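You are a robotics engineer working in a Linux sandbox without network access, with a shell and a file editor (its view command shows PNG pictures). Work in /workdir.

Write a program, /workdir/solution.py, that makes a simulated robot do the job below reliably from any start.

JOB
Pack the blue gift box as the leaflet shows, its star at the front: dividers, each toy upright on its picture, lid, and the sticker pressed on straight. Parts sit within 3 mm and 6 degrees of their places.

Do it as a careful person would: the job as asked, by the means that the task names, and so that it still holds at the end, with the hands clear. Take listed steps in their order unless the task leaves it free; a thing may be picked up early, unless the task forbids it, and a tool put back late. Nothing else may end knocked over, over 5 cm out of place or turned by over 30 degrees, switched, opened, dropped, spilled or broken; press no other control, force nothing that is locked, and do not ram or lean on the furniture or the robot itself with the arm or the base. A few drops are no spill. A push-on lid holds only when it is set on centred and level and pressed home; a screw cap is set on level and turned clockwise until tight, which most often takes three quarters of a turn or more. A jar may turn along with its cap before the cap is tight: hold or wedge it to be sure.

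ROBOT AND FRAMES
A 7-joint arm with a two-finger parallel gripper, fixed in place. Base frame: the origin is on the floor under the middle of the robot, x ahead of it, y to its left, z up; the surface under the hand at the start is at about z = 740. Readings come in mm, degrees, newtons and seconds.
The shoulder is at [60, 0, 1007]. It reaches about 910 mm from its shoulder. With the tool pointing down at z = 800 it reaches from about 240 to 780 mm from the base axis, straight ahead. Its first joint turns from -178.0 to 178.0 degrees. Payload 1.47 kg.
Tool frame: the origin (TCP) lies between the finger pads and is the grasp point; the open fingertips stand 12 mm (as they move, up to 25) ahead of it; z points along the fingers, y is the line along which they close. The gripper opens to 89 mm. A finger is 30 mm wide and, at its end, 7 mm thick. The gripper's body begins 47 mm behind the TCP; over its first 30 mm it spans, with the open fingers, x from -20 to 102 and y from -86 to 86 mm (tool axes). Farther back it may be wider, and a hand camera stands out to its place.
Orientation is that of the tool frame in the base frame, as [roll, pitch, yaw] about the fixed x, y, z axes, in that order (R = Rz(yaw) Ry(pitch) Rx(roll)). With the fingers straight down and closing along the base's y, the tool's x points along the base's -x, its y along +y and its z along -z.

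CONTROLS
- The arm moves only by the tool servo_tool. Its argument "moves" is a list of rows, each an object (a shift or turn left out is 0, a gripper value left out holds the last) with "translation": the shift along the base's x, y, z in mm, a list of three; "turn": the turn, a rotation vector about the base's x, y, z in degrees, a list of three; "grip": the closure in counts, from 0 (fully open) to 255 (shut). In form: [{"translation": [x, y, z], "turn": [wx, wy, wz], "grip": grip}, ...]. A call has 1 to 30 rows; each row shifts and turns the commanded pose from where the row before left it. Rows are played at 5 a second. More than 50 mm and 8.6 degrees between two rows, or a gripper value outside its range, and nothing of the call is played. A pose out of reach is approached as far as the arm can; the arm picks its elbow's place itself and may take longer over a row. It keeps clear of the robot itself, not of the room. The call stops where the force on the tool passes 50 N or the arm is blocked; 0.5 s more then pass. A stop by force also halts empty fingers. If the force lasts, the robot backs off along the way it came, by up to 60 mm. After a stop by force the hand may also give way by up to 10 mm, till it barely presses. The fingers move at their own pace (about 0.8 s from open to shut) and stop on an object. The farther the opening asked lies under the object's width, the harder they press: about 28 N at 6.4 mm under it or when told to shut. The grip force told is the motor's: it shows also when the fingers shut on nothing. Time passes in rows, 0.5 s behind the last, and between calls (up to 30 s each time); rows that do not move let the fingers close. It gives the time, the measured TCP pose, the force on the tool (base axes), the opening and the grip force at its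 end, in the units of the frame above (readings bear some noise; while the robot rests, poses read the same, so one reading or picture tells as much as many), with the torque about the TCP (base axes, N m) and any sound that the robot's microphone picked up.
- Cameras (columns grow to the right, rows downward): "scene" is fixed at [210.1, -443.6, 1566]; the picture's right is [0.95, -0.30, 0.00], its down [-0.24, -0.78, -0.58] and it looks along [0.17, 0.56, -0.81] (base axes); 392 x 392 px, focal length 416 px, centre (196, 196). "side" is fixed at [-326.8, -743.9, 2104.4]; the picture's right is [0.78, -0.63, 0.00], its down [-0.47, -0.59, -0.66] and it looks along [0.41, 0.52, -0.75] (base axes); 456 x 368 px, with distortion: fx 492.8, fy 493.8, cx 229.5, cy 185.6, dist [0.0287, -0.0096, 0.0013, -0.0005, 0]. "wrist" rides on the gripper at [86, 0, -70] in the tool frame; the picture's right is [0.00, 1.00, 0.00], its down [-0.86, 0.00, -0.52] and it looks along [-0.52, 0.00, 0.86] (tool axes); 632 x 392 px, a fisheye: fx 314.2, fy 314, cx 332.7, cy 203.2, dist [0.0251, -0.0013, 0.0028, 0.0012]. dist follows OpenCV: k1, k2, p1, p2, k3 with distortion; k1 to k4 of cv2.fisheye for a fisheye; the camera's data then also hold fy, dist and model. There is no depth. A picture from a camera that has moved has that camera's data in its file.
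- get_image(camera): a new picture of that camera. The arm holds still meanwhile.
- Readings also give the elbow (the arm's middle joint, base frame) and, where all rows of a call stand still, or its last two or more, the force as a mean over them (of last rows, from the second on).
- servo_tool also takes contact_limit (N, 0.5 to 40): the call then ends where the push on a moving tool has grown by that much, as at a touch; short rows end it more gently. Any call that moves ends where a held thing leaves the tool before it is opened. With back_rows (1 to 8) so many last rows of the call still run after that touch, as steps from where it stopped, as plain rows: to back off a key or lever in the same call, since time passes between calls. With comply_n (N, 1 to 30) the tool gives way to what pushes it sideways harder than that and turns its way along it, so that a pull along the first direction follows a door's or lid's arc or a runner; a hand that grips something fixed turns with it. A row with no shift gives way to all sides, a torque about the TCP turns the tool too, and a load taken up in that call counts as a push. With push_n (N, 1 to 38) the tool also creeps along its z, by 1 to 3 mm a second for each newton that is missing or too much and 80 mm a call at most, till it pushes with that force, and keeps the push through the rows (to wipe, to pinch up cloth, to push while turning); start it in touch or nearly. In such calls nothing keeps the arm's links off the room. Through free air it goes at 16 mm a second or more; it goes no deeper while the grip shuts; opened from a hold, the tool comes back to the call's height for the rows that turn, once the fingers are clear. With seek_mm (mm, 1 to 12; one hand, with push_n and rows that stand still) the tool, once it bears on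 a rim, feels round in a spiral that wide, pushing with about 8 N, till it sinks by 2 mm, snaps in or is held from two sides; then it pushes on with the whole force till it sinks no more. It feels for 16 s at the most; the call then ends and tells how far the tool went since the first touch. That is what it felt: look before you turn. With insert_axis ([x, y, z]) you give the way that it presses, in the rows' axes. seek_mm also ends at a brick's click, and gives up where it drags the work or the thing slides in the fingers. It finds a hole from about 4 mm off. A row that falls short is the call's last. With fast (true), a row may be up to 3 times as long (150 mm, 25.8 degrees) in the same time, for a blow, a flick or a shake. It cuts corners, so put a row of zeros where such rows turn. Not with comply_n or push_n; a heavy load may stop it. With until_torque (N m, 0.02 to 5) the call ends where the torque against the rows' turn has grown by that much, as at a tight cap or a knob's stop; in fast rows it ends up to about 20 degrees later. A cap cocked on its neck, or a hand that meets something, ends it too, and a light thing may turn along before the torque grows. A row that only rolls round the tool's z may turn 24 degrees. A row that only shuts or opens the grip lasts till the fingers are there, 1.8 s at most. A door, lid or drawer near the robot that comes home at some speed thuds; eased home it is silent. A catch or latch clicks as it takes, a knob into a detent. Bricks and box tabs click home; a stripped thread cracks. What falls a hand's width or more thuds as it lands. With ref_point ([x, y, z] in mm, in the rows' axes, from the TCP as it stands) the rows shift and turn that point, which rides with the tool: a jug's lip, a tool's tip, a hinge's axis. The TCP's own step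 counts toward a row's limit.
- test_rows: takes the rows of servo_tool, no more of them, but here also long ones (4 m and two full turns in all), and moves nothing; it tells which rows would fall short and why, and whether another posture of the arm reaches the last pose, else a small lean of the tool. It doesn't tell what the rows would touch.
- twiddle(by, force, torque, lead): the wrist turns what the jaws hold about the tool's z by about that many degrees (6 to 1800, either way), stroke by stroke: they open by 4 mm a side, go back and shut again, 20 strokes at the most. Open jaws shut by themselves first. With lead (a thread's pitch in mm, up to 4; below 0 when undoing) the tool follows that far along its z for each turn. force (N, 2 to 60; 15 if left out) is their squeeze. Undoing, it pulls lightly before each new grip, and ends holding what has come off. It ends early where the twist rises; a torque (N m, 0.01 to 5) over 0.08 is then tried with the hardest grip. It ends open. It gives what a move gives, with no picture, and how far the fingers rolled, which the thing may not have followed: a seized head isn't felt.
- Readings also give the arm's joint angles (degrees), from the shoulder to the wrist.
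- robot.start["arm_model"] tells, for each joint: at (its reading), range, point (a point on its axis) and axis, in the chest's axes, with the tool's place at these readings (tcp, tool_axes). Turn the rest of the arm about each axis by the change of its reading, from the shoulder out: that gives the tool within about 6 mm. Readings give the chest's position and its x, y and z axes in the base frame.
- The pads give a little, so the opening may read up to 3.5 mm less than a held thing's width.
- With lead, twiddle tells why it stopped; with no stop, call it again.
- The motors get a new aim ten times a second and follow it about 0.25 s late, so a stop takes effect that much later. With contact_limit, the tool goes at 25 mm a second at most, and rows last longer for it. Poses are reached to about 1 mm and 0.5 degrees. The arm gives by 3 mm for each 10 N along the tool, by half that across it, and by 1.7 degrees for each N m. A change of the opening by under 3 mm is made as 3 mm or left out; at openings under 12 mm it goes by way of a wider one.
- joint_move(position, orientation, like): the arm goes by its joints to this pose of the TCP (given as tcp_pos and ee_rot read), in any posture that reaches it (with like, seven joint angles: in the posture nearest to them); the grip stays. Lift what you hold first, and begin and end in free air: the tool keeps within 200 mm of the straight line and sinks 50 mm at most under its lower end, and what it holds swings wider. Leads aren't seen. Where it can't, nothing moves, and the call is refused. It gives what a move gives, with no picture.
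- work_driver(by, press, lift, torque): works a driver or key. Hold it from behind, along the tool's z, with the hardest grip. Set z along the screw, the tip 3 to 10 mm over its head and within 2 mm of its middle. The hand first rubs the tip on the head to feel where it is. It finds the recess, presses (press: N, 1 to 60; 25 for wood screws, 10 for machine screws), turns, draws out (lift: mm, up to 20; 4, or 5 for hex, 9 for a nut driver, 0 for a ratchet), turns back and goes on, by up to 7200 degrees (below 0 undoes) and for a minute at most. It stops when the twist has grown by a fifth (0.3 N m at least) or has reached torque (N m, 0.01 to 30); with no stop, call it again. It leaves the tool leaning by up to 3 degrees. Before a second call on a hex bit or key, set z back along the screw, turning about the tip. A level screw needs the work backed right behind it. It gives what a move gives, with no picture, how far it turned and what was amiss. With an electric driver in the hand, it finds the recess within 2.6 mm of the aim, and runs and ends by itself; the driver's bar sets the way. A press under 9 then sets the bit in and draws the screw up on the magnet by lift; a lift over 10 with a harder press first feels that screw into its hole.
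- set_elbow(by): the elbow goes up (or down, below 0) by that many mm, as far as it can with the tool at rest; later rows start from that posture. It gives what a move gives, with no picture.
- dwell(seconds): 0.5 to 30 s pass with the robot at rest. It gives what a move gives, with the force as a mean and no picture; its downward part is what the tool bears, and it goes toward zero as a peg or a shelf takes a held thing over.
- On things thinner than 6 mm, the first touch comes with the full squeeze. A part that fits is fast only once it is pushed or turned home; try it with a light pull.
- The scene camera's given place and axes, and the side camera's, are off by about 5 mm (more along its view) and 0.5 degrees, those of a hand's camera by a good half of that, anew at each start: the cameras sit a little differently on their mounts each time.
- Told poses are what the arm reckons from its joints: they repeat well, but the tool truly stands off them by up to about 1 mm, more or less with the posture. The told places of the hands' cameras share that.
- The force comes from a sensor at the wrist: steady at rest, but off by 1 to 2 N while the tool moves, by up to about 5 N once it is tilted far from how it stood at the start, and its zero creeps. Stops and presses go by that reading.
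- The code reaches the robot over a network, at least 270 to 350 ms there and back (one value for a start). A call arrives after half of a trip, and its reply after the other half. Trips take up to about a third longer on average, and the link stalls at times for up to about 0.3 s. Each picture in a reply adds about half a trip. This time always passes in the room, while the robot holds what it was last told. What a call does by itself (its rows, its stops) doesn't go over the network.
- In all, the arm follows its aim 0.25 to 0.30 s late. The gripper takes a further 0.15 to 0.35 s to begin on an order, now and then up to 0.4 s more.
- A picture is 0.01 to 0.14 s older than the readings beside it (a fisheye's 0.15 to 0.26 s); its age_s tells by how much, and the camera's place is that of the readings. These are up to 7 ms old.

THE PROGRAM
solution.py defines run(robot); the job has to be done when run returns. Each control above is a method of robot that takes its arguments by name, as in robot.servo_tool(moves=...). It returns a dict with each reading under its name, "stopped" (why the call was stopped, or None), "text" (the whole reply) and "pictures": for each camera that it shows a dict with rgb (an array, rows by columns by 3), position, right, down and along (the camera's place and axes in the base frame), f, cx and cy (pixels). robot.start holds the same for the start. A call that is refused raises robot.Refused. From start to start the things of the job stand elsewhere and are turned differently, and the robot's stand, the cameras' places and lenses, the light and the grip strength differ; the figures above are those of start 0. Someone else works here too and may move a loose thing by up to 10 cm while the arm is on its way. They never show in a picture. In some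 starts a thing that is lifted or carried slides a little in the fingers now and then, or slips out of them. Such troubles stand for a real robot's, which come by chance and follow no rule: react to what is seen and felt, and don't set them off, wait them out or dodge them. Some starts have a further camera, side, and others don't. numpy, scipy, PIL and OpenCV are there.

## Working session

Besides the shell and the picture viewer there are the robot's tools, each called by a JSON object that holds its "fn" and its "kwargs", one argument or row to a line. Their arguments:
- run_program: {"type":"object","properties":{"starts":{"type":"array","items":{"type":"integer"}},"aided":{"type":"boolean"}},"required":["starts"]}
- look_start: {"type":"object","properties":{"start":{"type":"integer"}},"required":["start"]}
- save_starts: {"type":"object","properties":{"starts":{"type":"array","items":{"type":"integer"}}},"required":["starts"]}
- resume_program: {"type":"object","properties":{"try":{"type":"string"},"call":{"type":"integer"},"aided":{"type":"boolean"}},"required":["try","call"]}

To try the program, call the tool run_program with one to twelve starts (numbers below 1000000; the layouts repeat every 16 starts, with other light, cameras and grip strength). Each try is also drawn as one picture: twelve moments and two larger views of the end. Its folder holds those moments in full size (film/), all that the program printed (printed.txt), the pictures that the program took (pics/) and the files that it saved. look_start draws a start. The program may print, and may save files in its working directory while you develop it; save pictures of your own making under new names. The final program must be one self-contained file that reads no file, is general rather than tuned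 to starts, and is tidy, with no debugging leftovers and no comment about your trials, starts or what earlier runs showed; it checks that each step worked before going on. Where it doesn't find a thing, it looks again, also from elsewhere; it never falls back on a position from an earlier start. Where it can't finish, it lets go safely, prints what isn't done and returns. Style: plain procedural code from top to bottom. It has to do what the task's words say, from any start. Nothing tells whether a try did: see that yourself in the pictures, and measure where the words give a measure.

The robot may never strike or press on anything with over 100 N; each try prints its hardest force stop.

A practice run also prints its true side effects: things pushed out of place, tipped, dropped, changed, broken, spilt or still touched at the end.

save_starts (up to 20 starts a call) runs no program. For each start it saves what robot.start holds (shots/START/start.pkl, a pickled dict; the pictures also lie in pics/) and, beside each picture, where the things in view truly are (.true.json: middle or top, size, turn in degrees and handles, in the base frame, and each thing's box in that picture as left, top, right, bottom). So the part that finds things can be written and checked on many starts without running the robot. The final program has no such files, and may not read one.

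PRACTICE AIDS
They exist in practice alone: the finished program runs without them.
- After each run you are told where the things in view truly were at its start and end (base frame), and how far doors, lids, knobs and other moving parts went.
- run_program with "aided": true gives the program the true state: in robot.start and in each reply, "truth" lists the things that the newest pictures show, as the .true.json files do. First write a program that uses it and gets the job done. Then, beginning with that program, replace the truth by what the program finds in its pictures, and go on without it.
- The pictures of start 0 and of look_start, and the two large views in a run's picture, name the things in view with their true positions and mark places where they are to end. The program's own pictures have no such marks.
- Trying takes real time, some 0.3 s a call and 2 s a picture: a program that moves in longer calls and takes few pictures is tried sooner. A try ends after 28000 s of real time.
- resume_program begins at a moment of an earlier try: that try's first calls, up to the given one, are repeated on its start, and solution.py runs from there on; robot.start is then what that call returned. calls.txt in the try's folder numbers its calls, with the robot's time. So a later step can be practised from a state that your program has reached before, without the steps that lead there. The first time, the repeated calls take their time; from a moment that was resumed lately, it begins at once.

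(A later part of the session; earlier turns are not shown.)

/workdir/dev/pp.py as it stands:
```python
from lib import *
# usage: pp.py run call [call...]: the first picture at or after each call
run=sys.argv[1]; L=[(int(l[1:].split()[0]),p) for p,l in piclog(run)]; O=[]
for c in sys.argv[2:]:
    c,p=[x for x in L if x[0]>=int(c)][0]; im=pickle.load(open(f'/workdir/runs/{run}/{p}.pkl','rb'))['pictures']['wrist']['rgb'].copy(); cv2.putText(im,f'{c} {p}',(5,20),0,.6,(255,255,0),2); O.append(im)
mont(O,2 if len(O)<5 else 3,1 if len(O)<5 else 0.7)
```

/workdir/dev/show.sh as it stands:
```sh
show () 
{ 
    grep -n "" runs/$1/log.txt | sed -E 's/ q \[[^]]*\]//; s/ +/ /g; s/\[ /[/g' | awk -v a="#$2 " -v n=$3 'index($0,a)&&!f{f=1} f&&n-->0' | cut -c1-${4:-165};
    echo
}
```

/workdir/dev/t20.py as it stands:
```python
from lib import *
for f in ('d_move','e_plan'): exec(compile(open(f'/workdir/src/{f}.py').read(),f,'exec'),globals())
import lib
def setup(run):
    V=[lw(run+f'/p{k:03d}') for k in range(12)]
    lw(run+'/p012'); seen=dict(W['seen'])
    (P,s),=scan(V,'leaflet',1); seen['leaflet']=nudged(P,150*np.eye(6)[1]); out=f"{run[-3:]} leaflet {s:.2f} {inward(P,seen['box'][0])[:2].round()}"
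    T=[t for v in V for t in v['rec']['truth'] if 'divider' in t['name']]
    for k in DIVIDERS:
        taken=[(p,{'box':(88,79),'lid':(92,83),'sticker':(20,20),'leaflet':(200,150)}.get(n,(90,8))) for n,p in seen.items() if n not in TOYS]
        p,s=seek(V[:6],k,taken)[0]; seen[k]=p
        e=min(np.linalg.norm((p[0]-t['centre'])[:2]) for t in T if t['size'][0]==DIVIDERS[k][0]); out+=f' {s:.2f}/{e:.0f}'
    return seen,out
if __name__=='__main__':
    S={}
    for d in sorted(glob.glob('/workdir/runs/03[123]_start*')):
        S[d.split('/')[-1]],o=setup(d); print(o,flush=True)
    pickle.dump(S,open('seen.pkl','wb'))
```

{"fn": "run_program", "kwargs": {
  "starts": [219,221,222,223,224,225,226,227],
  "aided": true
}}

```text
start 219: the program ran to its end; ended at 1110 s after 588 calls; force stops 0; side effects: none; picture: runs/037_start219/film.png
truly, at the start (base frame, mm): toy gift box middle [270.0, 491.0, 771.0], turned 59.0 degrees; long divider middle [-12.0, 574.0, 763.0], turned -46.0 degrees; short divider middle [-37.0, 550.0, 763.0], turned -46.0 degrees; long divider middle [37.0, 620.0, 763.0], turned -46.0 degrees; short divider middle [12.0, 597.0, 763.0], turned -46.0 degrees; wooden skittle middle [142.0, 405.0, 766.0], turned 48.0 degrees; wooden tree middle [449.0, 295.0, 766.0], turned -93.0 degrees; wooden rocket middle [366.0, 199.0, 766.0], turned -135.0 degrees; wooden bell middle [446.0, 49.0, 766.0], turned 159.0 degrees; wooden lighthouse middle [453.0, 396.0, 766.0], turned 23.0 degrees; wooden toadstool middle [191.0, 339.0, 766.0], turned 101.0 degrees; wooden drum middle [350.0, 315.0, 763.0], turned -21.0 degrees; wooden cupcake middle [69.0, 471.0, 766.0], turned 167.0 degrees; wooden tower middle [540.0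, 253.0, 766.0], turned -28.0 degrees; ribboned lid middle [155.0, 671.0, 762.0], turned -45.0 degrees; gift sticker middle [536.0, 325.0, 816.0], turned -50.0 degrees
truly, at the end (base frame, mm): toy gift box middle [277.0, 504.0, 771.0], turned 60.0 degrees; long divider middle [298.0, 492.0, 762.0], turned -120.0 degrees; short divider middle [290.0, 528.0, 762.0], turned -30.0 degrees; long divider middle [255.0, 517.0, 762.0], turned -120.0 degrees; short divider middle [263.0, 481.0, 762.0], turned -30.0 degrees; wooden skittle middle [207.0, 481.0, 770.0], turned 123.0 degrees; wooden tree middle [233.0, 530.0, 770.0], turned 14.0 degrees; wooden rocket middle [264.0, 577.0, 770.0], turned -3.0 degrees; wooden bell middle [249.0, 456.0, 770.0], turned -155.0 degrees; wooden lighthouse middle [277.0, 503.0, 770.0], turned 128.0 degrees; wooden toadstool middle [304.0, 551.0, 770.0], turned 87.0 degrees; wooden drum middle [293.0, 432.0, 767.0], turned 85.0 degrees; wooden cupcake middle [321.0, 480.0, 770.0], turned -133.0 degrees; wooden tower middle [347.0, 527.0, 770.0], turned 47.0 degrees; ribboned lid middle [277.0, 505.0, 806.0], turned -120.0 degrees; gift sticker middle [343.0, 526.0, 805.0], turned 60.0 degrees
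T 191 the fingers missed the rocket
S 222 rocket  z28 t1 e1 t0
A rocket 2.3/1.6
T 246 the rocket is not on its picture
A rocket 2.2/1.5
A tree 2.3/1.7
T 275 the tree is not on its picture
A tree 2.5/1.7
A skittle 1.7/0.8
A cupcake 2.0/1.4
A drum 2.4/1.9
T 460 the drum is not on its picture
A drum 2.1/1.8
A rocket 2.1/1.5
A skittle 1.7/0.9
A cupcake 2.1/1.4
A drum 1.9/1.8
toys rock 2.1/1.5 tree 1.1/1.6 skit 1.7/0.9 toad 1.0/0.8 ligh 0.9/1.0 bell 0.9/0.3 towe 0.2/0.3 cupc 2.1/1.4 drum 1.9/1.8 table 739.4
sticker true [-1.9  0.2] 0 [805.0, 805.0] lid [784.0, 829.0] flip 180 lays [[-1.4, 0.7], [-0.9, 0.1], [-1.0, 0.2]]
The gift box is packed.
cpu 101 pics 89

start 221: the program ran to its end; ended at 1145 s after 594 calls; force stops 0; side effects: none; picture: runs/037_start221/film.png
truly, at the start (base frame, mm): toy gift box middle [286.0, 537.0, 771.0], turned 44.0 degrees; long divider middle [33.0, 543.0, 763.0], turned -43.0 degrees; short divider middle [10.0, 518.0, 763.0], turned -43.0 degrees; long divider middle [79.0, 593.0, 763.0], turned -43.0 degrees; short divider middle [56.0, 568.0, 763.0], turned -43.0 degrees; wooden skittle middle [358.0, 306.0, 766.0], turned -52.0 degrees; wooden tree middle [538.0, 307.0, 766.0], turned -19.0 degrees; wooden rocket middle [269.0, 336.0, 766.0], turned -1.0 degrees; wooden bell middle [470.0, 278.0, 766.0], turned -95.0 degrees; wooden lighthouse middle [222.0, 635.0, 766.0], turned 43.0 degrees; wooden toadstool middle [299.0, 216.0, 766.0], turned -40.0 degrees; wooden drum middle [95.0, 436.0, 763.0], turned -35.0 degrees; wooden cupcake middle [473.0, 182.0, 766.0], turned 99.0 degrees; wooden tower middle [383.0, 450.0, 766.0], turned -86.0 degrees; ribboned lid middle [112.0, 735.0, 762.0],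 turned -43.0 degrees; gift sticker middle [540.0, 411.0, 816.0], turned -30.0 degrees
truly, at the end (base frame, mm): toy gift box middle [241.0, 514.0, 771.0], turned 44.0 degrees; long divider middle [224.0, 532.0, 762.0], turned -136.0 degrees; short divider middle [261.0, 533.0, 762.0], turned -46.0 degrees; long divider middle [258.0, 496.0, 762.0], turned -136.0 degrees; short divider middle [221.0, 495.0, 762.0], turned -46.0 degrees; wooden skittle middle [168.0, 511.0, 770.0], turned 38.0 degrees; wooden tree middle [209.0, 550.0, 770.0], turned 86.0 degrees; wooden rocket middle [246.0, 588.0, 770.0], turned 164.0 degrees; wooden bell middle [202.0, 475.0, 770.0], turned -80.0 degrees; wooden lighthouse middle [242.0, 514.0, 770.0], turned 43.0 degrees; wooden toadstool middle [280.0, 551.0, 770.0], turned -40.0 degrees; wooden drum middle [237.0, 440.0, 767.0], turned 10.0 degrees; wooden cupcake middle [277.0, 478.0, 770.0], turned -157.0 degrees; wooden tower middle [317.0, 517.0, 770.0], turned -11.0 degrees; ribboned lid middle [241.0, 515.0, 806.0], turned -136.0 degrees; gift sticker middle [312.0, 516.0, 805.0], turned 44.0 degrees
T 43 the floor of the box was not felt
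A rocket 3.3/1.7
T 241 the rocket is not on its picture
A rocket 2.4/1.7
T 252 the fingers met something at the rocket
A rocket 2.3/1.8
A tree 2.2/2.1
A skittle 1.8/1.5
A toadstool 1.8/2.5
A tower 2.1/2.7
A drum 1.8/1.9
A rocket 2.4/3.2
A tree 2.0/2.2
A skittle 1.7/2.7
A toadstool 1.7/1.8
A tower 1.7/2.7
A drum 1.7/2.0
toys rock 1.0/1.5 tree 2.0/2.2 skit 1.7/2.7 toad 1.7/1.8 ligh 0.2/1.0 bell 0.6/1.3 towe 1.7/2.7 cupc 1.3/2.2 drum 1.7/2.0 table 739.4
sticker true [-0.8 -1.2] 0 [805.0, 805.0] lid [784.0, 829.0] flip 180 lays [[-3.5, 0.1], [-1.9, 0.1], [-0.7, -0.9], [-0.6, -0.8]]
The gift box is packed.
cpu 84 pics 91

start 222: the program ran to its end; ended at 1135 s after 591 calls; force stops 0; side effects: none; picture: runs/037_start222/film.png
truly, at the start (base frame, mm): toy gift box middle [298.0, 489.0, 771.0], turned -41.0 degrees; long divider middle [55.0, 587.0, 763.0], turned -32.0 degrees; short divider middle [37.0, 558.0, 763.0], turned -32.0 degrees; long divider middle [92.0, 645.0, 763.0], turned -32.0 degrees; short divider middle [74.0, 616.0, 763.0], turned -32.0 degrees; wooden skittle middle [422.0, 397.0, 766.0], turned -39.0 degrees; wooden tree middle [459.0, 341.0, 766.0], turned 148.0 degrees; wooden rocket middle [509.0, 492.0, 766.0], turned 171.0 degrees; wooden bell middle [391.0, 183.0, 766.0], turned -98.0 degrees; wooden lighthouse middle [237.0, 621.0, 766.0], turned 168.0 degrees; wooden toadstool middle [351.0, 327.0, 766.0], turned 36.0 degrees; wooden drum middle [561.0, 178.0, 763.0], turned -159.0 degrees; wooden cupcake middle [440.0, 547.0, 766.0], turned 68.0 degrees; wooden tower middle [201.0, 388.0, 766.0], turned 18.0 degrees; ribboned lid middle [171.0, 744.0, 762.0], turned -45.0 degrees; gift sticker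 middle [567.0, 399.0, 816.0], turned -68.0 degrees
truly, at the end (base frame, mm): toy gift box middle [304.0, 497.0, 771.0], turned -39.0 degrees; long divider middle [320.0, 515.0, 762.0], turned -39.0 degrees; short divider middle [326.0, 479.0, 762.0], turned -129.0 degrees; long divider middle [288.0, 478.0, 762.0], turned -39.0 degrees; short divider middle [283.0, 514.0, 762.0], turned -129.0 degrees; wooden skittle middle [293.0, 570.0, 770.0], turned -39.0 degrees; wooden tree middle [335.0, 535.0, 770.0], turned 164.0 degrees; wooden rocket middle [379.0, 501.0, 770.0], turned 51.0 degrees; wooden bell middle [262.0, 532.0, 770.0], turned 25.0 degrees; wooden lighthouse middle [304.0, 496.0, 770.0], turned 154.0 degrees; wooden toadstool middle [348.0, 460.0, 770.0], turned 126.0 degrees; wooden drum middle [231.0, 492.0, 767.0], turned -130.0 degrees; wooden cupcake middle [272.0, 460.0, 770.0], turned -7.0 degrees; wooden tower middle [316.0, 423.0, 770.0], turned 6.0 degrees; ribboned lid middle [304.0, 497.0, 806.0], turned -39.0 degrees; gift sticker middle [316.0, 427.0, 805.0], turned -39.0 degrees
A rocket 1.9/1.1
T 298 the fingers missed the bell
S 329 bell  z28 t0 e2 t0
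! 365 move<lift<take tower 835 4: the held thing left the too
T 365 the tower slipped out of the fingers
S 393 tower  z26 t0 e1 t0
A cupcake 1.9/1.4
A drum 2.2/2.5
A rocket 1.8/1.1
A drum 2.0/2.5
toys rock 1.8/1.1 tree 0.5/0.7 skit 0.3/1.6 toad 1.2/1.4 ligh 0.6/1.0 bell 0.9/0.9 towe 0.4/0.6 cupc 1.6/1.4 drum 2.0/2.5 table 739.9
sticker true [ 0.1 -0.1] 0 [805.0, 805.0] lid [784.0, 829.0] flip 0 lays [[0.4, 0.4], [-0.0, -0.3], [-0.0, -0.4]]
The gift box is packed.
cpu 109 pics 88

start 223: the program ran to its end; ended at 1058 s after 588 calls; force stops 0; side effects: none; picture: runs/037_start223/film.png
truly, at the start (base frame, mm): toy gift box middle [470.0, 237.0, 771.0], turned -91.0 degrees; long divider middle [286.0, 392.0, 763.0], turned -93.0 degrees; short divider middle [252.0, 394.0, 763.0], turned -93.0 degrees; long divider middle [353.0, 389.0, 763.0], turned -93.0 degrees; short divider middle [320.0, 391.0, 763.0], turned -93.0 degrees; wooden skittle middle [451.0, -122.0, 766.0], turned 89.0 degrees; wooden tree middle [355.0, 30.0, 766.0], turned 177.0 degrees; wooden rocket middle [334.0, 213.0, 766.0], turned 86.0 degrees; wooden bell middle [263.0, -64.0, 766.0], turned -13.0 degrees; wooden lighthouse middle [449.0, 76.0, 766.0], turned -87.0 degrees; wooden toadstool middle [376.0, -33.0, 766.0], turned -22.0 degrees; wooden drum middle [245.0, 182.0, 763.0], turned 122.0 degrees; wooden cupcake middle [361.0, -96.0, 766.0], turned -162.0 degrees; wooden tower middle [306.0, -147.0, 766.0], turned -11.0 degrees; ribboned lid middle [496.0, 473.0, 762.0], turned -99.0 degrees; gift sticker middle [537.0, -58.0, 816.0], turned -126.0 degrees
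truly, at the end (base frame, mm): toy gift box middle [480.0, 245.0, 771.0], turned -92.0 degrees; long divider middle [455.0, 246.0, 762.0], turned -92.0 degrees; short divider middle [479.0, 218.0, 762.0], turned 178.0 degrees; long divider middle [504.0, 245.0, 762.0], turned -92.0 degrees; short divider middle [480.0, 272.0, 762.0], turned 178.0 degrees; wooden skittle middle [531.0, 300.0, 770.0], turned 117.0 degrees; wooden tree middle [529.0, 244.0, 770.0], turned 176.0 degrees; wooden rocket middle [528.0, 189.0, 770.0], turned 41.0 degrees; wooden bell middle [483.0, 300.0, 770.0], turned 92.0 degrees; wooden lighthouse middle [479.0, 245.0, 770.0], turned -102.0 degrees; wooden toadstool middle [477.0, 191.0, 770.0], turned 68.0 degrees; wooden drum middle [434.0, 302.0, 767.0], turned 77.0 degrees; wooden cupcake middle [431.0, 246.0, 770.0], turned -147.0 degrees; wooden tower middle [429.0, 192.0, 770.0], turned 18.0 degrees; ribboned lid middle [480.0, 245.0, 806.0], turned -92.0 degrees; gift sticker middle [433.0, 195.0, 805.0], turned -91.0 degrees
T 230 the fingers missed the skittle
S 261 skittle  z27 t0 e2 t0
A toadstool 2.6/2.9
T 308 the toadstool is not on its picture
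A toadstool 2.3/2.9
A drum 1.8/2.2
A drum 1.7/2.2
toys rock 1.0/0.7 tree 0.3/0.9 skit 0.6/0.3 toad 1.4/0.8 ligh 0.8/1.0 bell 1.5/2.2 towe 0.6/0.9 cupc 0.8/0.5 drum 1.7/2.2 table 740.3
sticker true [-1.7  1.5] 1 [805.0, 806.0] lid [784.0, 829.0] flip 0 lays [[2.7, -1.2], [-1.2, -1.7], [-1.3, 0.9], [-1.3, 0.8]]
The gift box is packed.
cpu 100 pics 87

start 224: the program ran to its end; ended at 1087 s after 584 calls; force stops 0; side effects: none; picture: runs/037_start224/film.png
truly, at the start (base frame, mm): toy gift box middle [479.0, 163.0, 771.0], turned -89.0 degrees; long divider middle [356.0, 451.0, 763.0], turned -77.0 degrees; short divider middle [323.0, 444.0, 763.0], turned -77.0 degrees; long divider middle [423.0, 466.0, 763.0], turned -77.0 degrees; short divider middle [390.0, 459.0, 763.0], turned -77.0 degrees; wooden skittle middle [333.0, -241.0, 766.0], turned -172.0 degrees; wooden tree middle [415.0, -26.0, 766.0], turned -120.0 degrees; wooden rocket middle [562.0, -111.0, 766.0], turned -168.0 degrees; wooden bell middle [590.0, 23.0, 766.0], turned 13.0 degrees; wooden lighthouse middle [356.0, 197.0, 766.0], turned 69.0 degrees; wooden toadstool middle [279.0, 25.0, 766.0], turned -101.0 degrees; wooden drum middle [290.0, 252.0, 763.0], turned -27.0 degrees; wooden cupcake middle [349.0, 280.0, 766.0], turned -160.0 degrees; wooden tower middle [391.0, -210.0, 766.0], turned -69.0 degrees; ribboned lid middle [547.0, 405.0, 762.0], turned -90.0 degrees; gift sticker middle [610.0, -116.0, 816.0], turned -96.0 degrees
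truly, at the end (base frame, mm): toy gift box middle [486.0, 170.0, 771.0], turned -89.0 degrees; long divider middle [511.0, 171.0, 762.0], turned -89.0 degrees; short divider middle [487.0, 143.0, 762.0], turned -179.0 degrees; long divider middle [462.0, 170.0, 762.0], turned -89.0 degrees; short divider middle [486.0, 198.0, 762.0], turned -179.0 degrees; wooden skittle middle [534.0, 225.0, 770.0], turned 136.0 degrees; wooden tree middle [536.0, 171.0, 770.0], turned -120.0 degrees; wooden rocket middle [536.0, 116.0, 770.0], turned -153.0 degrees; wooden bell middle [486.0, 226.0, 770.0], turned 13.0 degrees; wooden lighthouse middle [486.0, 170.0, 770.0], turned 38.0 degrees; wooden toadstool middle [487.0, 116.0, 770.0], turned -10.0 degrees; wooden drum middle [436.0, 225.0, 767.0], turned -74.0 degrees; wooden cupcake middle [437.0, 170.0, 770.0], turned 155.0 degrees; wooden tower middle [437.0, 114.0, 770.0], turned -39.0 degrees; ribboned lid middle [487.0, 170.0, 806.0], turned -89.0 degrees; gift sticker middle [439.0, 117.0, 805.0], turned -89.0 degrees
A skittle 3.3/4.3
T 246 the skittle is not on its picture
A skittle 3.6/4.4
A toadstool 1.6/1.5
T 304 the fingers missed the lighthouse
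S 335 lighthouse  z28 t0 e2 t0
toys rock 0.5/0.4 tree 0.3/0.9 skit 1.5/1.4 toad 1.4/1.5 ligh 0.6/1.0 bell 1.0/0.9 towe 1.0/0.9 cupc 0.2/0.6 drum 0.2/1.2 table 739.9
sticker true [-0.6 -1.6] 0 [805.0, 805.0] lid [784.0, 829.0] flip 180 lays [[-1.8, -0.3], [-0.6, -1.4], [-0.6, -1.3]]
The gift box is packed.
cpu 97 pics 85

start 225: the program ran to its end; ended at 932 s after 517 calls; force stops 0; side effects: none; picture: runs/037_start225/film.png
truly, at the start (base frame, mm): toy gift box middle [442.0, 187.0, 771.0], turned -75.0 degrees; long divider middle [303.0, 417.0, 763.0], turned -95.0 degrees; short divider middle [269.0, 420.0, 763.0], turned -95.0 degrees; long divider middle [370.0, 411.0, 763.0], turned -95.0 degrees; short divider middle [337.0, 414.0, 763.0], turned -95.0 degrees; wooden skittle middle [379.0, -6.0, 766.0], turned 26.0 degrees; wooden tree middle [453.0, -229.0, 766.0], turned 25.0 degrees; wooden rocket middle [211.0, 285.0, 766.0], turned -143.0 degrees; wooden bell middle [296.0, 58.0, 766.0], turned -89.0 degrees; wooden lighthouse middle [284.0, 258.0, 766.0], turned 53.0 degrees; wooden toadstool middle [248.0, 174.0, 766.0], turned 85.0 degrees; wooden drum middle [302.0, -101.0, 763.0], turned -166.0 degrees; wooden cupcake middle [375.0, -146.0, 766.0], turned 30.0 degrees; wooden tower middle [519.0, 23.0, 766.0], turned -21.0 degrees; ribboned lid middle [496.0, 420.0, 762.0], turned -89.0 degrees; gift sticker middle [478.0, -115.0, 816.0], turned -75.0 degrees
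truly, at the end (base frame, mm): toy gift box middle [449.0, 192.0, 771.0], turned -75.0 degrees; long divider middle [473.0, 198.0, 762.0], turned -75.0 degrees; short divider middle [443.0, 218.0, 762.0], turned -165.0 degrees; long divider middle [426.0, 186.0, 762.0], turned -75.0 degrees; short divider middle [456.0, 165.0, 762.0], turned -165.0 degrees; wooden skittle middle [484.0, 258.0, 770.0], turned 41.0 degrees; wooden tree middle [497.0, 203.0, 770.0], turned 71.0 degrees; wooden rocket middle [512.0, 151.0, 770.0], turned 172.0 degrees; wooden bell middle [434.0, 246.0, 770.0], turned 2.0 degrees; wooden lighthouse middle [449.0, 191.0, 770.0], turned 23.0 degrees; wooden toadstool middle [463.0, 138.0, 770.0], turned 145.0 degrees; wooden drum middle [388.0, 233.0, 767.0], turned -137.0 degrees; wooden cupcake middle [400.0, 178.0, 770.0], turned 76.0 degrees; wooden tower middle [416.0, 126.0, 770.0], turned -6.0 degrees; ribboned lid middle [449.0, 192.0, 806.0], turned -75.0 degrees; gift sticker middle [417.0, 129.0, 805.0], turned -75.0 degrees
toys rock 0.6/0.2 tree 1.2/1.7 skit 0.8/1.2 toad 0.3/0.3 ligh 0.4/0.0 bell 1.2/1.0 towe 0.5/0.3 cupc 1.2/1.2 drum 0.5/0.8 table 740.0
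sticker true [-0.5 -0.3] 0 [805.0, 805.0] lid [784.0, 829.0] flip 180 lays [[-2.1, 0.2], [-0.8, -0.3], [-0.8, -0.3]]
The gift box is packed.
cpu 77 pics 73

start 226: the program ran to its end; ended at 2448 s after 926 calls; force stops 0; side effects: none; picture: runs/037_start226/film.png
truly, at the start (base frame, mm): toy gift box middle [251.0, 545.0, 771.0], turned -51.0 degrees; long divider middle [14.0, 604.0, 763.0], turned -48.0 degrees; short divider middle [-11.0, 582.0, 763.0], turned -48.0 degrees; long divider middle [65.0, 650.0, 763.0], turned -48.0 degrees; short divider middle [39.0, 627.0, 763.0], turned -48.0 degrees; wooden skittle middle [481.0, 356.0, 766.0], turned 91.0 degrees; wooden tree middle [306.0, 380.0, 766.0], turned -129.0 degrees; wooden rocket middle [424.0, 163.0, 766.0], turned -35.0 degrees; wooden bell middle [421.0, 558.0, 766.0], turned -173.0 degrees; wooden lighthouse middle [311.0, 671.0, 766.0], turned -41.0 degrees; wooden toadstool middle [479.0, 261.0, 766.0], turned 160.0 degrees; wooden drum middle [376.0, 477.0, 763.0], turned -106.0 degrees; wooden cupcake middle [340.0, 301.0, 766.0], turned 135.0 degrees; wooden tower middle [510.0, 153.0, 766.0], turned 159.0 degrees; ribboned lid middle [153.0, 749.0, 762.0], turned -48.0 degrees; gift sticker middle [517.0, 441.0, 816.0], turned -75.0 degrees
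truly, at the end (base frame, mm): toy gift box middle [251.0, 548.0, 771.0], turned -51.0 degrees; long divider middle [14.0, 609.0, 756.0], turned -48.0 degrees; short divider middle [-21.0, 573.0, 763.0], turned -48.0 degrees; long divider middle [269.0, 564.0, 762.0], turned -51.0 degrees; short divider middle [31.0, 621.0, 763.0], turned -48.0 degrees; wooden skittle middle [481.0, 356.0, 766.0], turned 91.0 degrees; wooden tree middle [306.0, 380.0, 766.0], turned -129.0 degrees; wooden rocket middle [424.0, 163.0, 766.0], turned -35.0 degrees; wooden bell middle [421.0, 558.0, 766.0], turned -173.0 degrees; wooden lighthouse middle [311.0, 671.0, 766.0], turned -41.0 degrees; wooden toadstool middle [479.0, 261.0, 766.0], turned 160.0 degrees; wooden drum middle [376.0, 477.0, 763.0], turned -106.0 degrees; wooden cupcake middle [340.0, 301.0, 766.0], turned 135.0 degrees; wooden tower middle [510.0, 153.0, 766.0], turned 159.0 degrees; ribboned lid middle [153.0, 749.0, 762.0], turned -48.0 degrees; gift sticker middle [517.0, 441.0, 816.0], turned -75.0 degrees
! 90 move<lift<take front divider 818 4: the held thing left the too
T 90 the front divider slipped out of the fingers
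S 122 front divider  z23 t67 e3 t81
 H c-6 o46 lean23 z-0.0
S 152 front divider  z23 t67 e4 t80
 H c-6 o46 lean23 z-0.0
S 182 front divider  z23 t67 e5 t82
 H c-5 o46 lean23 z-0.0
S 212 front divider  z23 t67 e5 t82
 H c-4 o46 lean23 z-0.0
S 242 front divider  z23 t68 e5 t82
 H c-3 o46 lean22 z-0.0
S 272 front divider  z23 t67 e5 t82
 H c-3 o46 lean23 z-0.0
T 280 the front divider could not be put right
S 313 front divider  z23 t68 e4 t82
 H c-4 o46 lean22 z-0.0
S 343 front divider  z23 t67 e4 t81
 H c-4 o46 lean23 z-0.0
S 373 front divider  z22 t68 e4 t82
 H c-4 o46 lean22 z-0.0
S 403 front divider  z23 t67 e5 t83
 H c-4 o46 lean13 z-0.2
S 433 front divider  z23 t68 e4 t83
 H c-4 o46 lean27 z-0.0
S 463 front divider  z23 t67 e5 t82
 H c-4 o46 lean13 z-0.2
T 471 the front divider could not be put right
S 504 front divider  z23 t68 e4 t82
 H c-3 o46 lean20 z-0.2
S 534 front divider  z23 t67 e5 t83
 H c-3 o46 lean20 z-0.2
S 564 front divider  z23 t68 e5 t82
 H c-3 o46 lean20 z-0.2
S 594 front divider  z23 t68 e5 t82
 H c-3 o46 lean19 z-0.2
S 624 front divider  z23 t68 e5 t83
 H c-3 o46 lean20 z-0.2
S 654 front divider  z23 t68 e5 t83
 H c-2 o46 lean19 z-0.2
T 662 the front divider could not be put right
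S 695 front divider  z23 t68 e5 t83
 H c-2 o46 lean20 z-0.2
S 725 front divider  z23 t68 e4 t82
 H c-3 o46 lean20 z-0.2
S 755 front divider  z24 t67 e5 t82
 H c-2 o46 lean20 z-0.2
S 785 front divider  z23 t68 e5 t83
 H c-2 o46 lean19 z-0.2
S 815 front divider  z23 t68 e5 t83
 H c-2 o46 lean20 z-0.2
S 845 front divider  z22 t68 e4 t82
 H c-3 o46 lean19 z-0.2
T 853 the front divider could not be put right
S 886 front divider  z23 t68 e4 t83
 H c-2 o46 lean19 z-0.2
S 916 front divider  z23 t68 e5 t82
 H c-2 o46 lean20 z-0.2
T 922 the fingers met something at the front divider
Not done: dividers, toys, lid, sticker, because the fingers met something at the front divider.
cpu 562 pics 185

start 227: the program ran to its end; ended at 937 s after 514 calls; force stops 0; side effects: none; picture: runs/037_start227/film.png
truly, at the start (base frame, mm): toy gift box middle [274.0, 552.0, 771.0], turned -44.0 degrees; long divider middle [35.0, 600.0, 763.0], turned -54.0 degrees; short divider middle [8.0, 580.0, 763.0], turned -54.0 degrees; long divider middle [90.0, 640.0, 763.0], turned -54.0 degrees; short divider middle [63.0, 620.0, 763.0], turned -54.0 degrees; wooden skittle middle [88.0, 474.0, 766.0], turned -151.0 degrees; wooden tree middle [351.0, 375.0, 766.0], turned -34.0 degrees; wooden rocket middle [452.0, 528.0, 766.0], turned -142.0 degrees; wooden bell middle [353.0, 205.0, 766.0], turned -49.0 degrees; wooden lighthouse middle [502.0, 358.0, 766.0], turned -20.0 degrees; wooden toadstool middle [255.0, 393.0, 766.0], turned 73.0 degrees; wooden drum middle [288.0, 307.0, 763.0], turned 162.0 degrees; wooden cupcake middle [136.0, 429.0, 766.0], turned -145.0 degrees; wooden tower middle [451.0, 428.0, 766.0], turned -115.0 degrees; ribboned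 lid middle [136.0, 779.0, 762.0], turned -45.0 degrees; gift sticker middle [562.0, 447.0, 816.0], turned -44.0 degrees
truly, at the end (base frame, mm): toy gift box middle [276.0, 563.0, 771.0], turned -44.0 degrees; long divider middle [258.0, 546.0, 762.0], turned -44.0 degrees; short divider middle [256.0, 583.0, 762.0], turned -134.0 degrees; long divider middle [293.0, 581.0, 762.0], turned -44.0 degrees; short divider middle [295.0, 544.0, 762.0], turned -135.0 degrees; wooden skittle middle [271.0, 637.0, 770.0], turned 164.0 degrees; wooden tree middle [310.0, 598.0, 770.0], turned -34.0 degrees; wooden rocket middle [349.0, 560.0, 770.0], turned 128.0 degrees; wooden bell middle [238.0, 602.0, 770.0], turned 56.0 degrees; wooden lighthouse middle [276.0, 563.0, 770.0], turned -20.0 degrees; wooden toadstool middle [317.0, 525.0, 770.0], turned 148.0 degrees; wooden drum middle [203.0, 567.0, 767.0], turned 144.0 degrees; wooden cupcake middle [240.0, 528.0, 770.0], turned -176.0 degrees; wooden tower middle [280.0, 489.0, 770.0], turned -114.0 degrees; ribboned lid middle [276.0, 564.0, 806.0], turned -44.0 degrees; gift sticker middle [281.0, 493.0, 805.0], turned -45.0 degrees
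A bell 1.8/1.5
A drum 1.7/1.5
A bell 1.9/1.5
toys rock 1.2/1.3 tree 0.4/1.4 skit 0.2/0.4 toad 1.3/1.6 ligh 0.2/0.0 bell 1.9/1.5 towe 0.2/1.1 cupc 1.1/1.5 drum 1.5/1.5 table 740.4
sticker true [ 0.4 -0. ] 0 [805.0, 805.0] lid [784.0, 829.0] flip 180 lays [[0.8, -1.5], [0.5, -0.3], [0.5, -0.1]]
The gift box is packed.
cpu 77 pics 73
```

```bash
cd /workdir/dev; source show.sh; cd ..; show 037_start226 86 60 190; cd dev; python3 pp.py 037_start226 112 116 119 122
```

```text
120: #86 174s move<travel<seize [16.8, 599.5, 848.0] F [-0.1, 0.8, -0.4] w 20.0
121: #87 175s move<seize<take [16.9, 598.7, 816.3] F [0.1, 0.4, -0.1] w 20.0
122: #88 177s seize<take<fit_divider [17.0, 599.9, 788.2] F [0.1, 0.4, -0.3] w 20.0
123: #89 179s grip<seize<take [17.1, 599.8, 787.9] F [0.1, 0.4, -0.2] w 2.8
124: #90 180s move<lift<take [17.2, 599.3, 818.5] F [0.2, 0.7, -0.1] w 0.0 STOP 4: the held thing left the tool; th
125:TROUBLE the front divider slipped out of the fingers
126: #91 182s grip<open_to<let_go [17.1, 599.3, 818.3] F [0.2, 0.7, -0.2] w 10.0
127: #92 183s move<lift<let_go [17.1, 599.1, 846.3] F [0.0, 0.4, -0.2] w 10.0
128: #93 185s move<lift<let_go [16.6, 598.6, 896.4] F [-0.1, 0.4, -0.5] w 10.0
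129: #94 186s grip<open_to<locate [16.8, 598.9, 896.9] F [0.0, 0.7, -0.1] w 20.0
130: #95 187s move<travel<locate [16.8, 599.6, 879.2] F [0.1, 0.2, 0.0] w 20.0
131:#96 p019 locate<fit_divider 
132: refit front divider None d None q 0.35 TRUE [25.0, 614.0, 759.0] -48.0 tilt 81
133: #97 190s grip<open_to<locate [16.8, 599.2, 878.7] F [0.1, 0.4, 0.2] w 88.8
134: #98 191s move<lift<travel [17.4, 599.5, 928.7] F [0.3, 0.4, -0.6] w 88.8
135: #99 193s swing<travel<locate [267.0, 591.3, 930.3] F [0.0, 0.3, 0.0] w 88.8
136: #100 194s move<travel<locate [266.8, 591.9, 913.5] F [0.1, -0.1, -0.3] w 88.8
137:#101 p020 locate<find_box<recover 
138: refit box [250.7 547.8 739.7] [0. 0. -50.6] d [-0.5 1.1 0. ] q 1.00 TRUE [251.0, 548.0, 771.0] -51.0 tilt 0
139: #102 196s move<lift<travel [266.4, 591.3, 929.4] F [0.0, 0.0, -0.3] w 88.8
140: #103 198s swing<travel<views_about [63.4, 607.2, 972.2] F [0.2, 0.1, -0.2] w 88.8
141: #104 200s move<travel<views_about [63.7, 607.1, 971.9] F [0.1, -0.1, -0.3] w 88.8
142:#105 p021 views_about<outlooks<search 
143: #106 206s swing<travel<views_about [17.7, 552.7, 972.2] F [0.4, -0.1, -0.2] w 88.8
144: #107 207s move<travel<views_about [17.7, 552.7, 972.2] F [0.3, -0.1, -0.1] w 88.8
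145:#108 p022 views_about<outlooks<search 
146: #109 211s swing<travel<views_about [-35.8, 599.8, 971.6] F [0.6, 0.1, -0.3] w 88.8
147: #110 212s move<travel<views_about [-35.9, 599.8, 971.8] F [0.4, 0.1, -0.1] w 88.8
148:#111 p023 views_about<outlooks<search 
149: any_pose front divider [456. 498. 780.7] -> [338.6 602.7 753.1] [-106.1 9.3 -40.7] 0.32
150: any_pose front divider [195. 333. 780.7] -> [158.2 305.1 817.6] [91.4 37.9 -86.2] 0.38
151: any_pose front divider [13.8 603.1 765.7] -> [37.4 624.9 766.7] [-71.1 -0.2 -47.9] 0.83
152: #112 232s swing<travel<views_about [53.6, 625.0, 929.5] F [-0.1, -0.4, -0.2] w 88.8
153: #113 233s move<travel<views_about [53.3, 625.4, 892.4] F [0.0, -0.2, -0.4] w 88.8
154:#114 p024 views_about<search<recover 
155: #115 235s move<lift<travel [53.1, 625.5, 929.1] F [-0.2, 0.4, -0.2] w 88.8
156: #116 242s swing<travel<views_about [37.4, 608.7, 929.7] F [0.3, -0.4, 0.3] w 88.8
157: #117 243s move<travel<views_about [37.3, 609.4, 891.6] F [0.4, 0.0, -0.3] w 88.8
158:#118 p025 views_about<search<recover 
159: #119 245s move<lift<travel [38.7, 608.8, 928.4] F [0.4, -0.1, 0.0] w 88.8
160: #120 249s swing<travel<views_about [21.7, 624.7, 929.7] F [0.3, 0.3, 0.3] w 88.8
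161: #121 250s move<travel<views_about [21.9, 625.6, 893.7] F [0.4, 0.1, 0.0] w 88.8
162:#122 p026 views_about<search<recover 
163: any_pose front divider [37.4 624.9 766.7] -> [37. 624.1 769.2] [-67.2 -0.4 -47.8] 0.70
164: #123 258s grip<open_to<rake [21.6, 624.1, 891.4] F [0.7, 0.2, 0.3] w 0.0
165: #124 260s move<lift<travel [21.7, 624.5, 929.0] F [0.2, 0.0, 0.1] w 0.0
166: #125 265s swing<travel<rake [22.6, 610.8, 929.3] F [0.3, 0.0, 0.0] w 0.0
167: #126 266s move<travel<rake [22.4, 611.1, 884.1] F [0.0, 0.4, 0.7] w 0.0
168: #127 273s move<rake<right_divider [23.2, 611.0, 793.2] F [-0.2, 0.2, -0.2] w 0.0
169: #128 275s move<rake<right_divider [23.2, 611.3, 785.6] F [-0.1, -0.2, 0.2] w 0.0 STOP 5: the force on the tool changed by
170: #129 280s move<rake<right_divider [0.1, 590.6, 780.3] F [0.5, 0.5, 0.3] w 0.0
171: #130 281s move<lift<rake [-0.1, 590.4, 870.8] F [0.1, 0.3, 0.0] w 0.0
172: #131 283s grip<open_to<views_about [0.1, 590.5, 870.6] F [0.1, -0.1, -0.1] w 88.4
173: #132 284s move<lift<travel [0.2, 589.8, 928.9] F [0.2, -0.1, -0.1] w 88.4
174: #133 286s swing<travel<views_about [86.9, 626.2, 971.8] F [0.1, 0.1, -0.3] w 88.4
175: #134 287s move<travel<views_about [86.8, 626.1, 972.0] F [0.3, 0.1, -0.2] w 88.4
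176:#135 p027 views_about<outlooks<search 
177: #136 294s swing<travel<views_about [38.4, 573.9, 972.1] F [0.3, -0.2, 0.1] w 88.4
178: #137 295s move<travel<views_about [38.6, 574.0, 971.9] F [0.2, -0.2, -0.1] w 88.4
179:#138 p028 views_about<outlooks<search 
```

View /workdir/v/t.png

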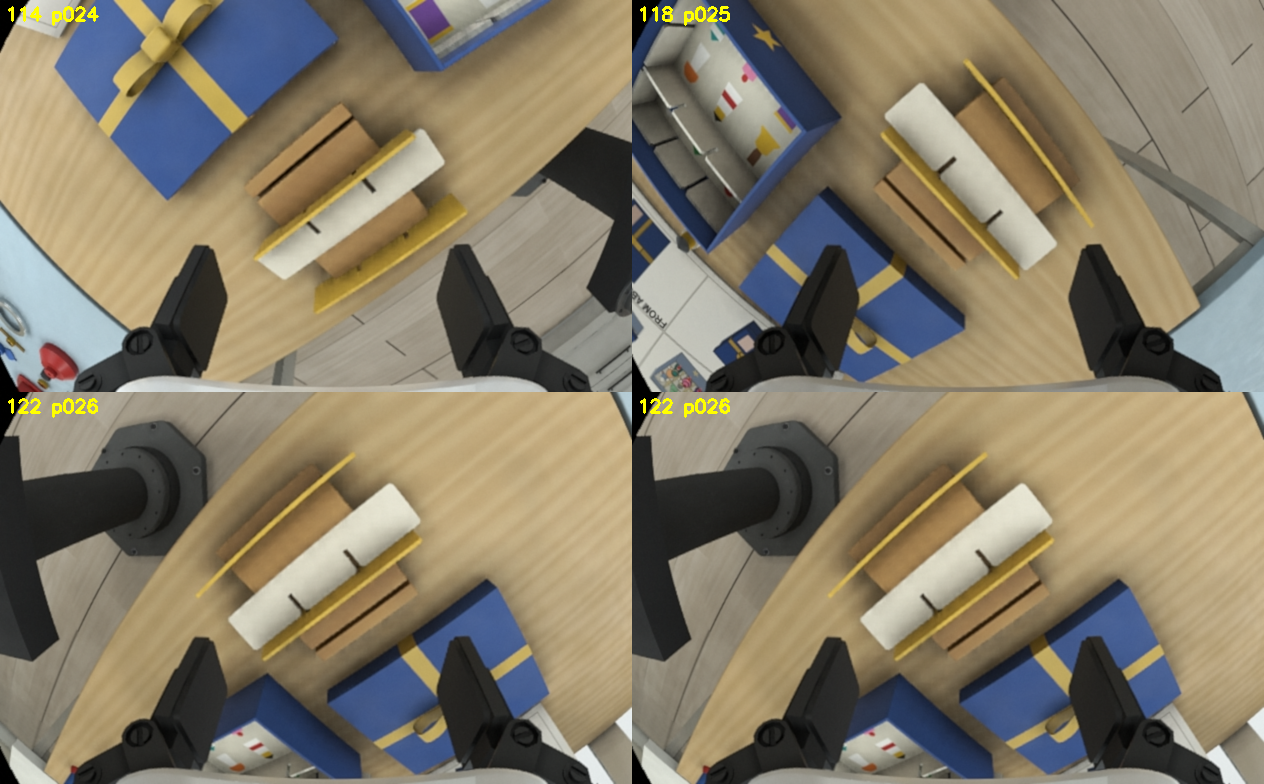

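```bash
cd /workdir; for r in runs/03[01567]*; do echo "$r: $(grep -h -E '^!.*left the|slipped' $r/printed.txt | cut -c1-60 | tr '\n' ';')"; done; sed -n 1,60p dev/lib.py
```

```text
runs/030_start10: 
runs/030_start11: 
runs/030_start13: 
runs/030_start5: 
runs/030_start6: 
runs/031_start200: ! 192 move<lift<take rocket 832 4: the held thing left the t;T 192 the rocket slipped out of the fingers;! 403 swing<travel<line_up cupcake 981 left the tool; the co;T 403 the cupcake slipped out of the fingers;
runs/031_start201: 
runs/031_start202: ! 382 move<lift<take cupcake 878 3: the held thing left the ;T 382 the cupcake slipped out of the fingers;
runs/031_start203: 
runs/031_start204: ! 52 move<lift<take long divider 868 3: the held thing left ;T 52 the long divider slipped out of the fingers;! 229 swing<travel<line_up tree 930 left the tool; the comma;T 229 the tree slipped out of the fingers;
runs/031_start205: 
runs/035_start217: T 186 the rocket slipped out of the fingers;T 328 the tree slipped out of the fingers;
runs/035_start218: T 186 the rocket slipped out of the fingers;
runs/036_start219: ! 114 move<lift<take right divider 822 4: the held thing lef;T 114 the right divider slipped out of the fingers;! 260 move<lift<take left divider 821 4: the held thing left;T 260 the left divider slipped out of the fingers;
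runs/036_start220: 
runs/036_start221: 
runs/036_start222: ! 566 carry<travel<survey cupcake 1055 13: the held thing le;T 566 the cupcake slipped out of the fingers;
runs/036_start223: 
runs/036_start224: T 429 the drum slipped out of the fingers;
runs/036_start225: ! 251 carry<travel<line_up toadstool 891 10: the held thing ;T 251 the toadstool slipped out of the fingers;
runs/036_start226: T 86 the back divider slipped out of the fingers;
runs/037_start219: 
runs/037_start221: 
runs/037_start222: ! 365 move<lift<take tower 835 4: the held thing left the to;T 365 the tower slipped out of the fingers;
runs/037_start223: 
runs/037_start224: 
runs/037_start225: 
runs/037_start226: ! 90 move<lift<take front divider 818 4: the held thing left;T 90 the front divider slipped out of the fingers;
runs/037_start227: 
import glob,pickle,time,sys
for f in ('a_head','b_vision','c_find','c_loose'):
    try: exec(compile(open(f'/workdir/src/{f}.py').read(),f,'exec'))
    except FileNotFoundError: pass
np.set_printoptions(precision=2, suppress=True, linewidth=200)
RUNS=sorted(glob.glob('/workdir/runs/01[12]_start*'))
def things(d):
    T={}
    for f in [d+'/start.pkl']+sorted(glob.glob(d+'/sv*.pkl')+glob.glob(d+'/cal*.pkl')):
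        for t in pickle.load(open(f,'rb'))['truth']: T[(t['name'],tuple(t['centre']))]=t
    o={}
    for (n,c),t in T.items(): o.setdefault(n.replace('wooden ',''),[]).append(np.r_[c,t['yaw']])
    return o
def lv(f):
    r=pickle.load(open(f if f.endswith('pkl') else f+'.pkl','rb'))
    v=make_view(r['pictures']['wrist'],r['width']); v['raw']=r['pictures']['wrist']['rgb']; v['rec']=r
    return v
def save(f, im): cv2.imwrite('/workdir/v/' + f + '.png', np.ascontiguousarray(im[:, :, ::-1]) if im.ndim == 3 else im)
PAL=np.array([(190,160,110),(255,255,255),(40,40,40),(40,70,200),(250,220,0),(220,20,20),(20,170,40),(0,170,170),(130,40,170),(255,130,200),(255,130,0),(120,70,30),(150,150,150),(230,230,170)],float)
def paint(v): return np.clip(np.tensordot(v['class']*v['free'],PAL[:len(v['class'])],(0,0)),0,255).astype(np.uint8)
def mont(O,nc,sc=1,name='t'):
    O=list(O)
    while len(O)%nc: O.append(O[0]*0)
    save(name,cv2.resize(np.vstack([np.hstack(O[i:i+nc]) for i in range(0,len(O),nc)]),None,fx=sc,fy=sc,interpolation=cv2.INTER_CUBIC if sc>1 else cv2.INTER_AREA))

def lw(n):
    f=n if n.startswith('/') else '/workdir/runs/'+n; f=f[:-4] if f.endswith('.pkl') else f
    W.update(pickle.load(open(f+'.pkl','rb')).get('W',{})); return lv(f)
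def tru(v,kind,near=None):
    T=[t for t in v['rec']['truth'] if kind in t['name']]
    return min(T,key=lambda t:np.linalg.norm(t['centre']-(v['tool'][0] if near is None else near))) if T else None
def piclog(run):
    import re
    return [(m.group(1),l) for l in open(f'/workdir/runs/{run}/log.txt') if (m:=re.match(r'#\d+ (p\d+)',l))]
def draw_toy(im,v,kind,pose,sc=1,off=(0,0),col=(0,255,0)):
    for r in toy_rings(kind)[0]: cv2.polylines(im,[np.int32(((project(v,outward(pose,r))-off+.5)*sc)*16)],True,col,1,cv2.LINE_AA,4)

def drops(prefix):
    import re
    o=[]
    for d in sorted(glob.glob(f'/workdir/runs/{prefix}_start*')):
        for l in open(d+'/printed.txt'):
            m=re.match(r'DROP (.*?) [\d.]+ pics (\d+) from \[(.*?)\] to \[(.*?)\].* tilt (\d+) yaw (\S+)',l)
            if m: o.append(dict(run=d.split('/')[-1],kind=m[1],pic=int(m[2]),near=np.array(m[3].split(),float),at=np.array(m[4].split(','),float),tilt=int(m[5]),yaw=float(m[6])))
    return o
def dviews(d): return [lw(f"{d['run']}/p{d['pic']+k:03d}") for k in range(6)]
```

```bash
cd /workdir/dev; cat t25.py; cat t21.py; grep -h DROP ../runs/03[23]*/printed.txt | grep divider | cut -c1-200
```

```text
from t20 import *
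S=pickle.load(open('seen.pkl','rb'))
def load(d):
    V=dviews(d); own=dict(W['seen']); seen=S[d['run']]; W['home']=dict(seen); W['seen']=dict(seen,**{k:v for k,v in own.items() if k in ('box','lid','sticker')}); return V
def rec(views,kind,place,at):
    P,s=any_pose(views,kind,place); vs=best_views(views,place,3)
    g,w=sum(cover(*toy_rings(kind), P, window(view, P[0], 1.0)) for view in vs)
    return dict(P=P,s=s,g=g,w=w,e=np.linalg.norm(P[0]-at),foot=toy_foot(kind,P)-W['table'],box=inward(W['seen']['box'],P[0]))
par=int(sys.argv[1]); OUT=[]
for n,d in enumerate(drops('033')):
    if n%2!=par: continue
    V=load(d); kind=d['kind']; box=W['seen']['box']
    leaflet = [(W['seen']['leaflet'], FOOTPRINTS['leaflet'])]
    views=V[:3]
    places = [pose[0] for pose, _ in scan(views, kind, 6, leaflet)]+[upright(*d['near'][:2],26)[0]]+list(outward(box,[(x,y,30) for x,y in CELLS]))
    OUT.append((d,[rec(views,kind,p,d['at']) for p in places],rec(V[3:6],kind,d['at']+[3,-3,4],d['at'])))
pickle.dump(OUT,open(f'cand{par}.pkl','wb'))
from t20 import *
S=pickle.load(open('seen.pkl','rb'))
def load(d):
    V=dviews(d); own=dict(W['seen']); seen=S[d['run']]; W['home']=dict(seen); W['seen']=dict(seen,**{k:v for k,v in own.items() if k in ('box','lid','sticker')}); return V
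def say(h,d):
    if not h: return 'NONE'
    path,op,P,c=h; t=path[1]; l=compose(inverse(t),P)
    return f"c {c:5.1f} open {op:.0f} lean {180-tilt(t):.0f} roll {roll(t):.0f} stretch {stretch(t):.0f} tip {tip_height(t,op)-740:.1f} held z {l[1][:,2].round(1)} at {l[0].round()}"
if 'd' in sys.argv[1]:
  for d in drops('032'):
    V=load(d); kind={'long divider':'back divider','short divider':'left divider'}[d['kind']]; t=time.time()
    for k in DIVIDERS: W['seen'].pop(k)
    P,s=any_pose(V[2:5],kind,d['at'])
    h=best_hold(divider_holds(P),obstacles(kind,P[0]))
    print(d['run'][-3:],d['kind'][:5],d['tilt'],f"e {np.linalg.norm(outward(P,(0,0,-18))-d['at']):.0f}",say(h,d),f'{time.time()-t:.0f}s',flush=True)
if 't' in sys.argv[1]:
  for d in drops('033'):
    V=load(d); kind=d['kind']; t=time.time(); box=W['seen']['box']
    for k,(L,_,(x,y,yaw)) in DIVIDERS.items(): W['seen'][k]=compose(box,(np.array([x,y,40]),about_z(yaw)))
    for k in TOYS: W['seen'].pop(k,0)
    for v in V:
        for t_ in v['rec']['truth']:
            if 'wooden' in t_['name']: W['seen'][t_['name'][7:]]=(np.array(t_['centre']),np.eye(3))
    P,s=any_pose(V[3:6],kind,d['at']+[3,-3,4])
    gap=toy_foot(kind,P)-W['table']-4*within_box(P[0]); P=raised(P,-gap*(gap<5))
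    h=best_hold(toy_holds(kind,P),obstacles(kind,P[0])) if tilt(P)>10 else None
    print(d['run'][-3:],kind[:5],d['tilt'],'box' if within_box(P[0]) else '   ',f"s {s:.2f} e {np.linalg.norm(P[0]-d['at']):.0f} gap {gap:.0f} tilt {tilt(P):.0f}",say(h,d) if tilt(P)>10 else '',f'{time.time()-t:.0f}s',flush=True)
DROP long divider 0.62 pics 13 from [219. 534. 760.] to [161.0, 551.0, 795.0] inbox [-143.  -42.   55.] tilt 64 yaw -51.0 [760.0, 830.0]
DROP long divider 0.75 pics 21 from [237. 511. 760.] to [176.0, 564.0, 789.0] inbox [-141.  -22.   49.] tilt 60 yaw -66.0 [742.0, 837.0]
DROP short divider 0.33 pics 28 from [132. 526. 760.] to [95.0, 525.0, 754.0] inbox [-176. -105.   14.] tilt 85 yaw -65.0 [740.0, 768.0]
DROP short divider 0.86 pics 36 from [246. 518. 760.] to [225.0, 547.0, 798.0] inbox [-92.  -3.  58.] tilt 59 yaw -97.0 [739.0, 858.0]
DROP long divider 0.45 pics 13 from [417. 316. 760.] to [380.0, 344.0, 754.0] inbox [-104.  -93.   14.] tilt 46 yaw -95.0 [740.0, 767.0]
DROP long divider 0.73 pics 21 from [403. 275. 760.] to [378.0, 311.0, 758.0] inbox [-71. -94.  18.] tilt 47 yaw -95.0 [744.0, 772.0]
DROP short divider 0.59 pics 28 from [377. 284. 760.] to [350.0, 309.0, 775.0] inbox [ -68. -122.   35.] tilt 14 yaw -143.0 [740.0, 811.0]
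DROP short divider 0.68 pics 36 from [419. 304. 760.] to [401.0, 333.0, 785.0] inbox [-93. -72.  45.] tilt 23 yaw -148.0 [739.0, 831.0]
DROP long divider 0.0 pics 13 from [357. 444. 760.] to [356.0, 453.0, 763.0] inbox [-292. -117.   24.] tilt 0 yaw -78.0 [745.0, 781.0]
DROP long divider 0.85 pics 20 from [439. 201. 760.] to [424.0, 250.0, 820.0] inbox [-88. -53.  81.] tilt 0 yaw -87.0 [802.0, 838.0]
DROP short divider 0.29 pics 27 from [367. 350. 760.] to [362.0, 384.0, 754.0] inbox [-223. -112.   15.] tilt 93 yaw -95.0 [740.0, 768.0]
DROP short divider 0.48 pics 35 from [429. 328. 760.] to [393.0, 387.0, 766.0] inbox [-225.  -81.   27.] tilt 107 yaw -107.0 [746.0, 786.0]
DROP long divider 0.52 pics 13 from [388. 295. 760.] to [373.0, 331.0, 792.0] inbox [-157.  -30.   53.] tilt 58 yaw -74.0 [754.0, 829.0]
DROP short divider 0.79 pics 22 from [421. 210. 760.] to [429.0, 230.0, 766.0] inbox [-45.  -1.  27.] tilt 98 yaw -160.0 [744.0, 789.0]
DROP short divider 0.4 pics 30 from [332. 333. 760.] to [318.0, 352.0, 758.0] inbox [-191.  -78.   19.] tilt 81 yaw -109.0 [740.0, 775.0]
DROP short divider 0.23 pics 18 from [ 83. 607. 760.] to [64.0, 629.0, 759.0] inbox [-182.  -92.   19.] tilt 90 yaw -69.0 [758.0, 761.0]
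DROP long divider 0.84 pics 13 from [262. 577. 760.] to [217.0, 587.0, 809.0] inbox [-65. -13.  70.] tilt 38 yaw -45.0 [743.0, 876.0]
DROP long divider 0.18 pics 21 from [ 78. 583. 760.] to [33.0, 601.0, 763.0] inbox [-208. -130.   24.] tilt 0 yaw -54.0 [745.0, 781.0]
DROP short divider 0.28 pics 28 from [127. 591. 760.] to [79.0, 611.0, 773.0] inbox [-182.  -91.   34.] tilt 1 yaw -76.0 [755.0, 791.0]
DROP short divider 0.41 pics 36 from [107. 571. 760.] to [91.0, 587.0, 759.0] inbox [-157. -100.   20.] tilt 90 yaw -78.0 [758.0, 761.0]
```

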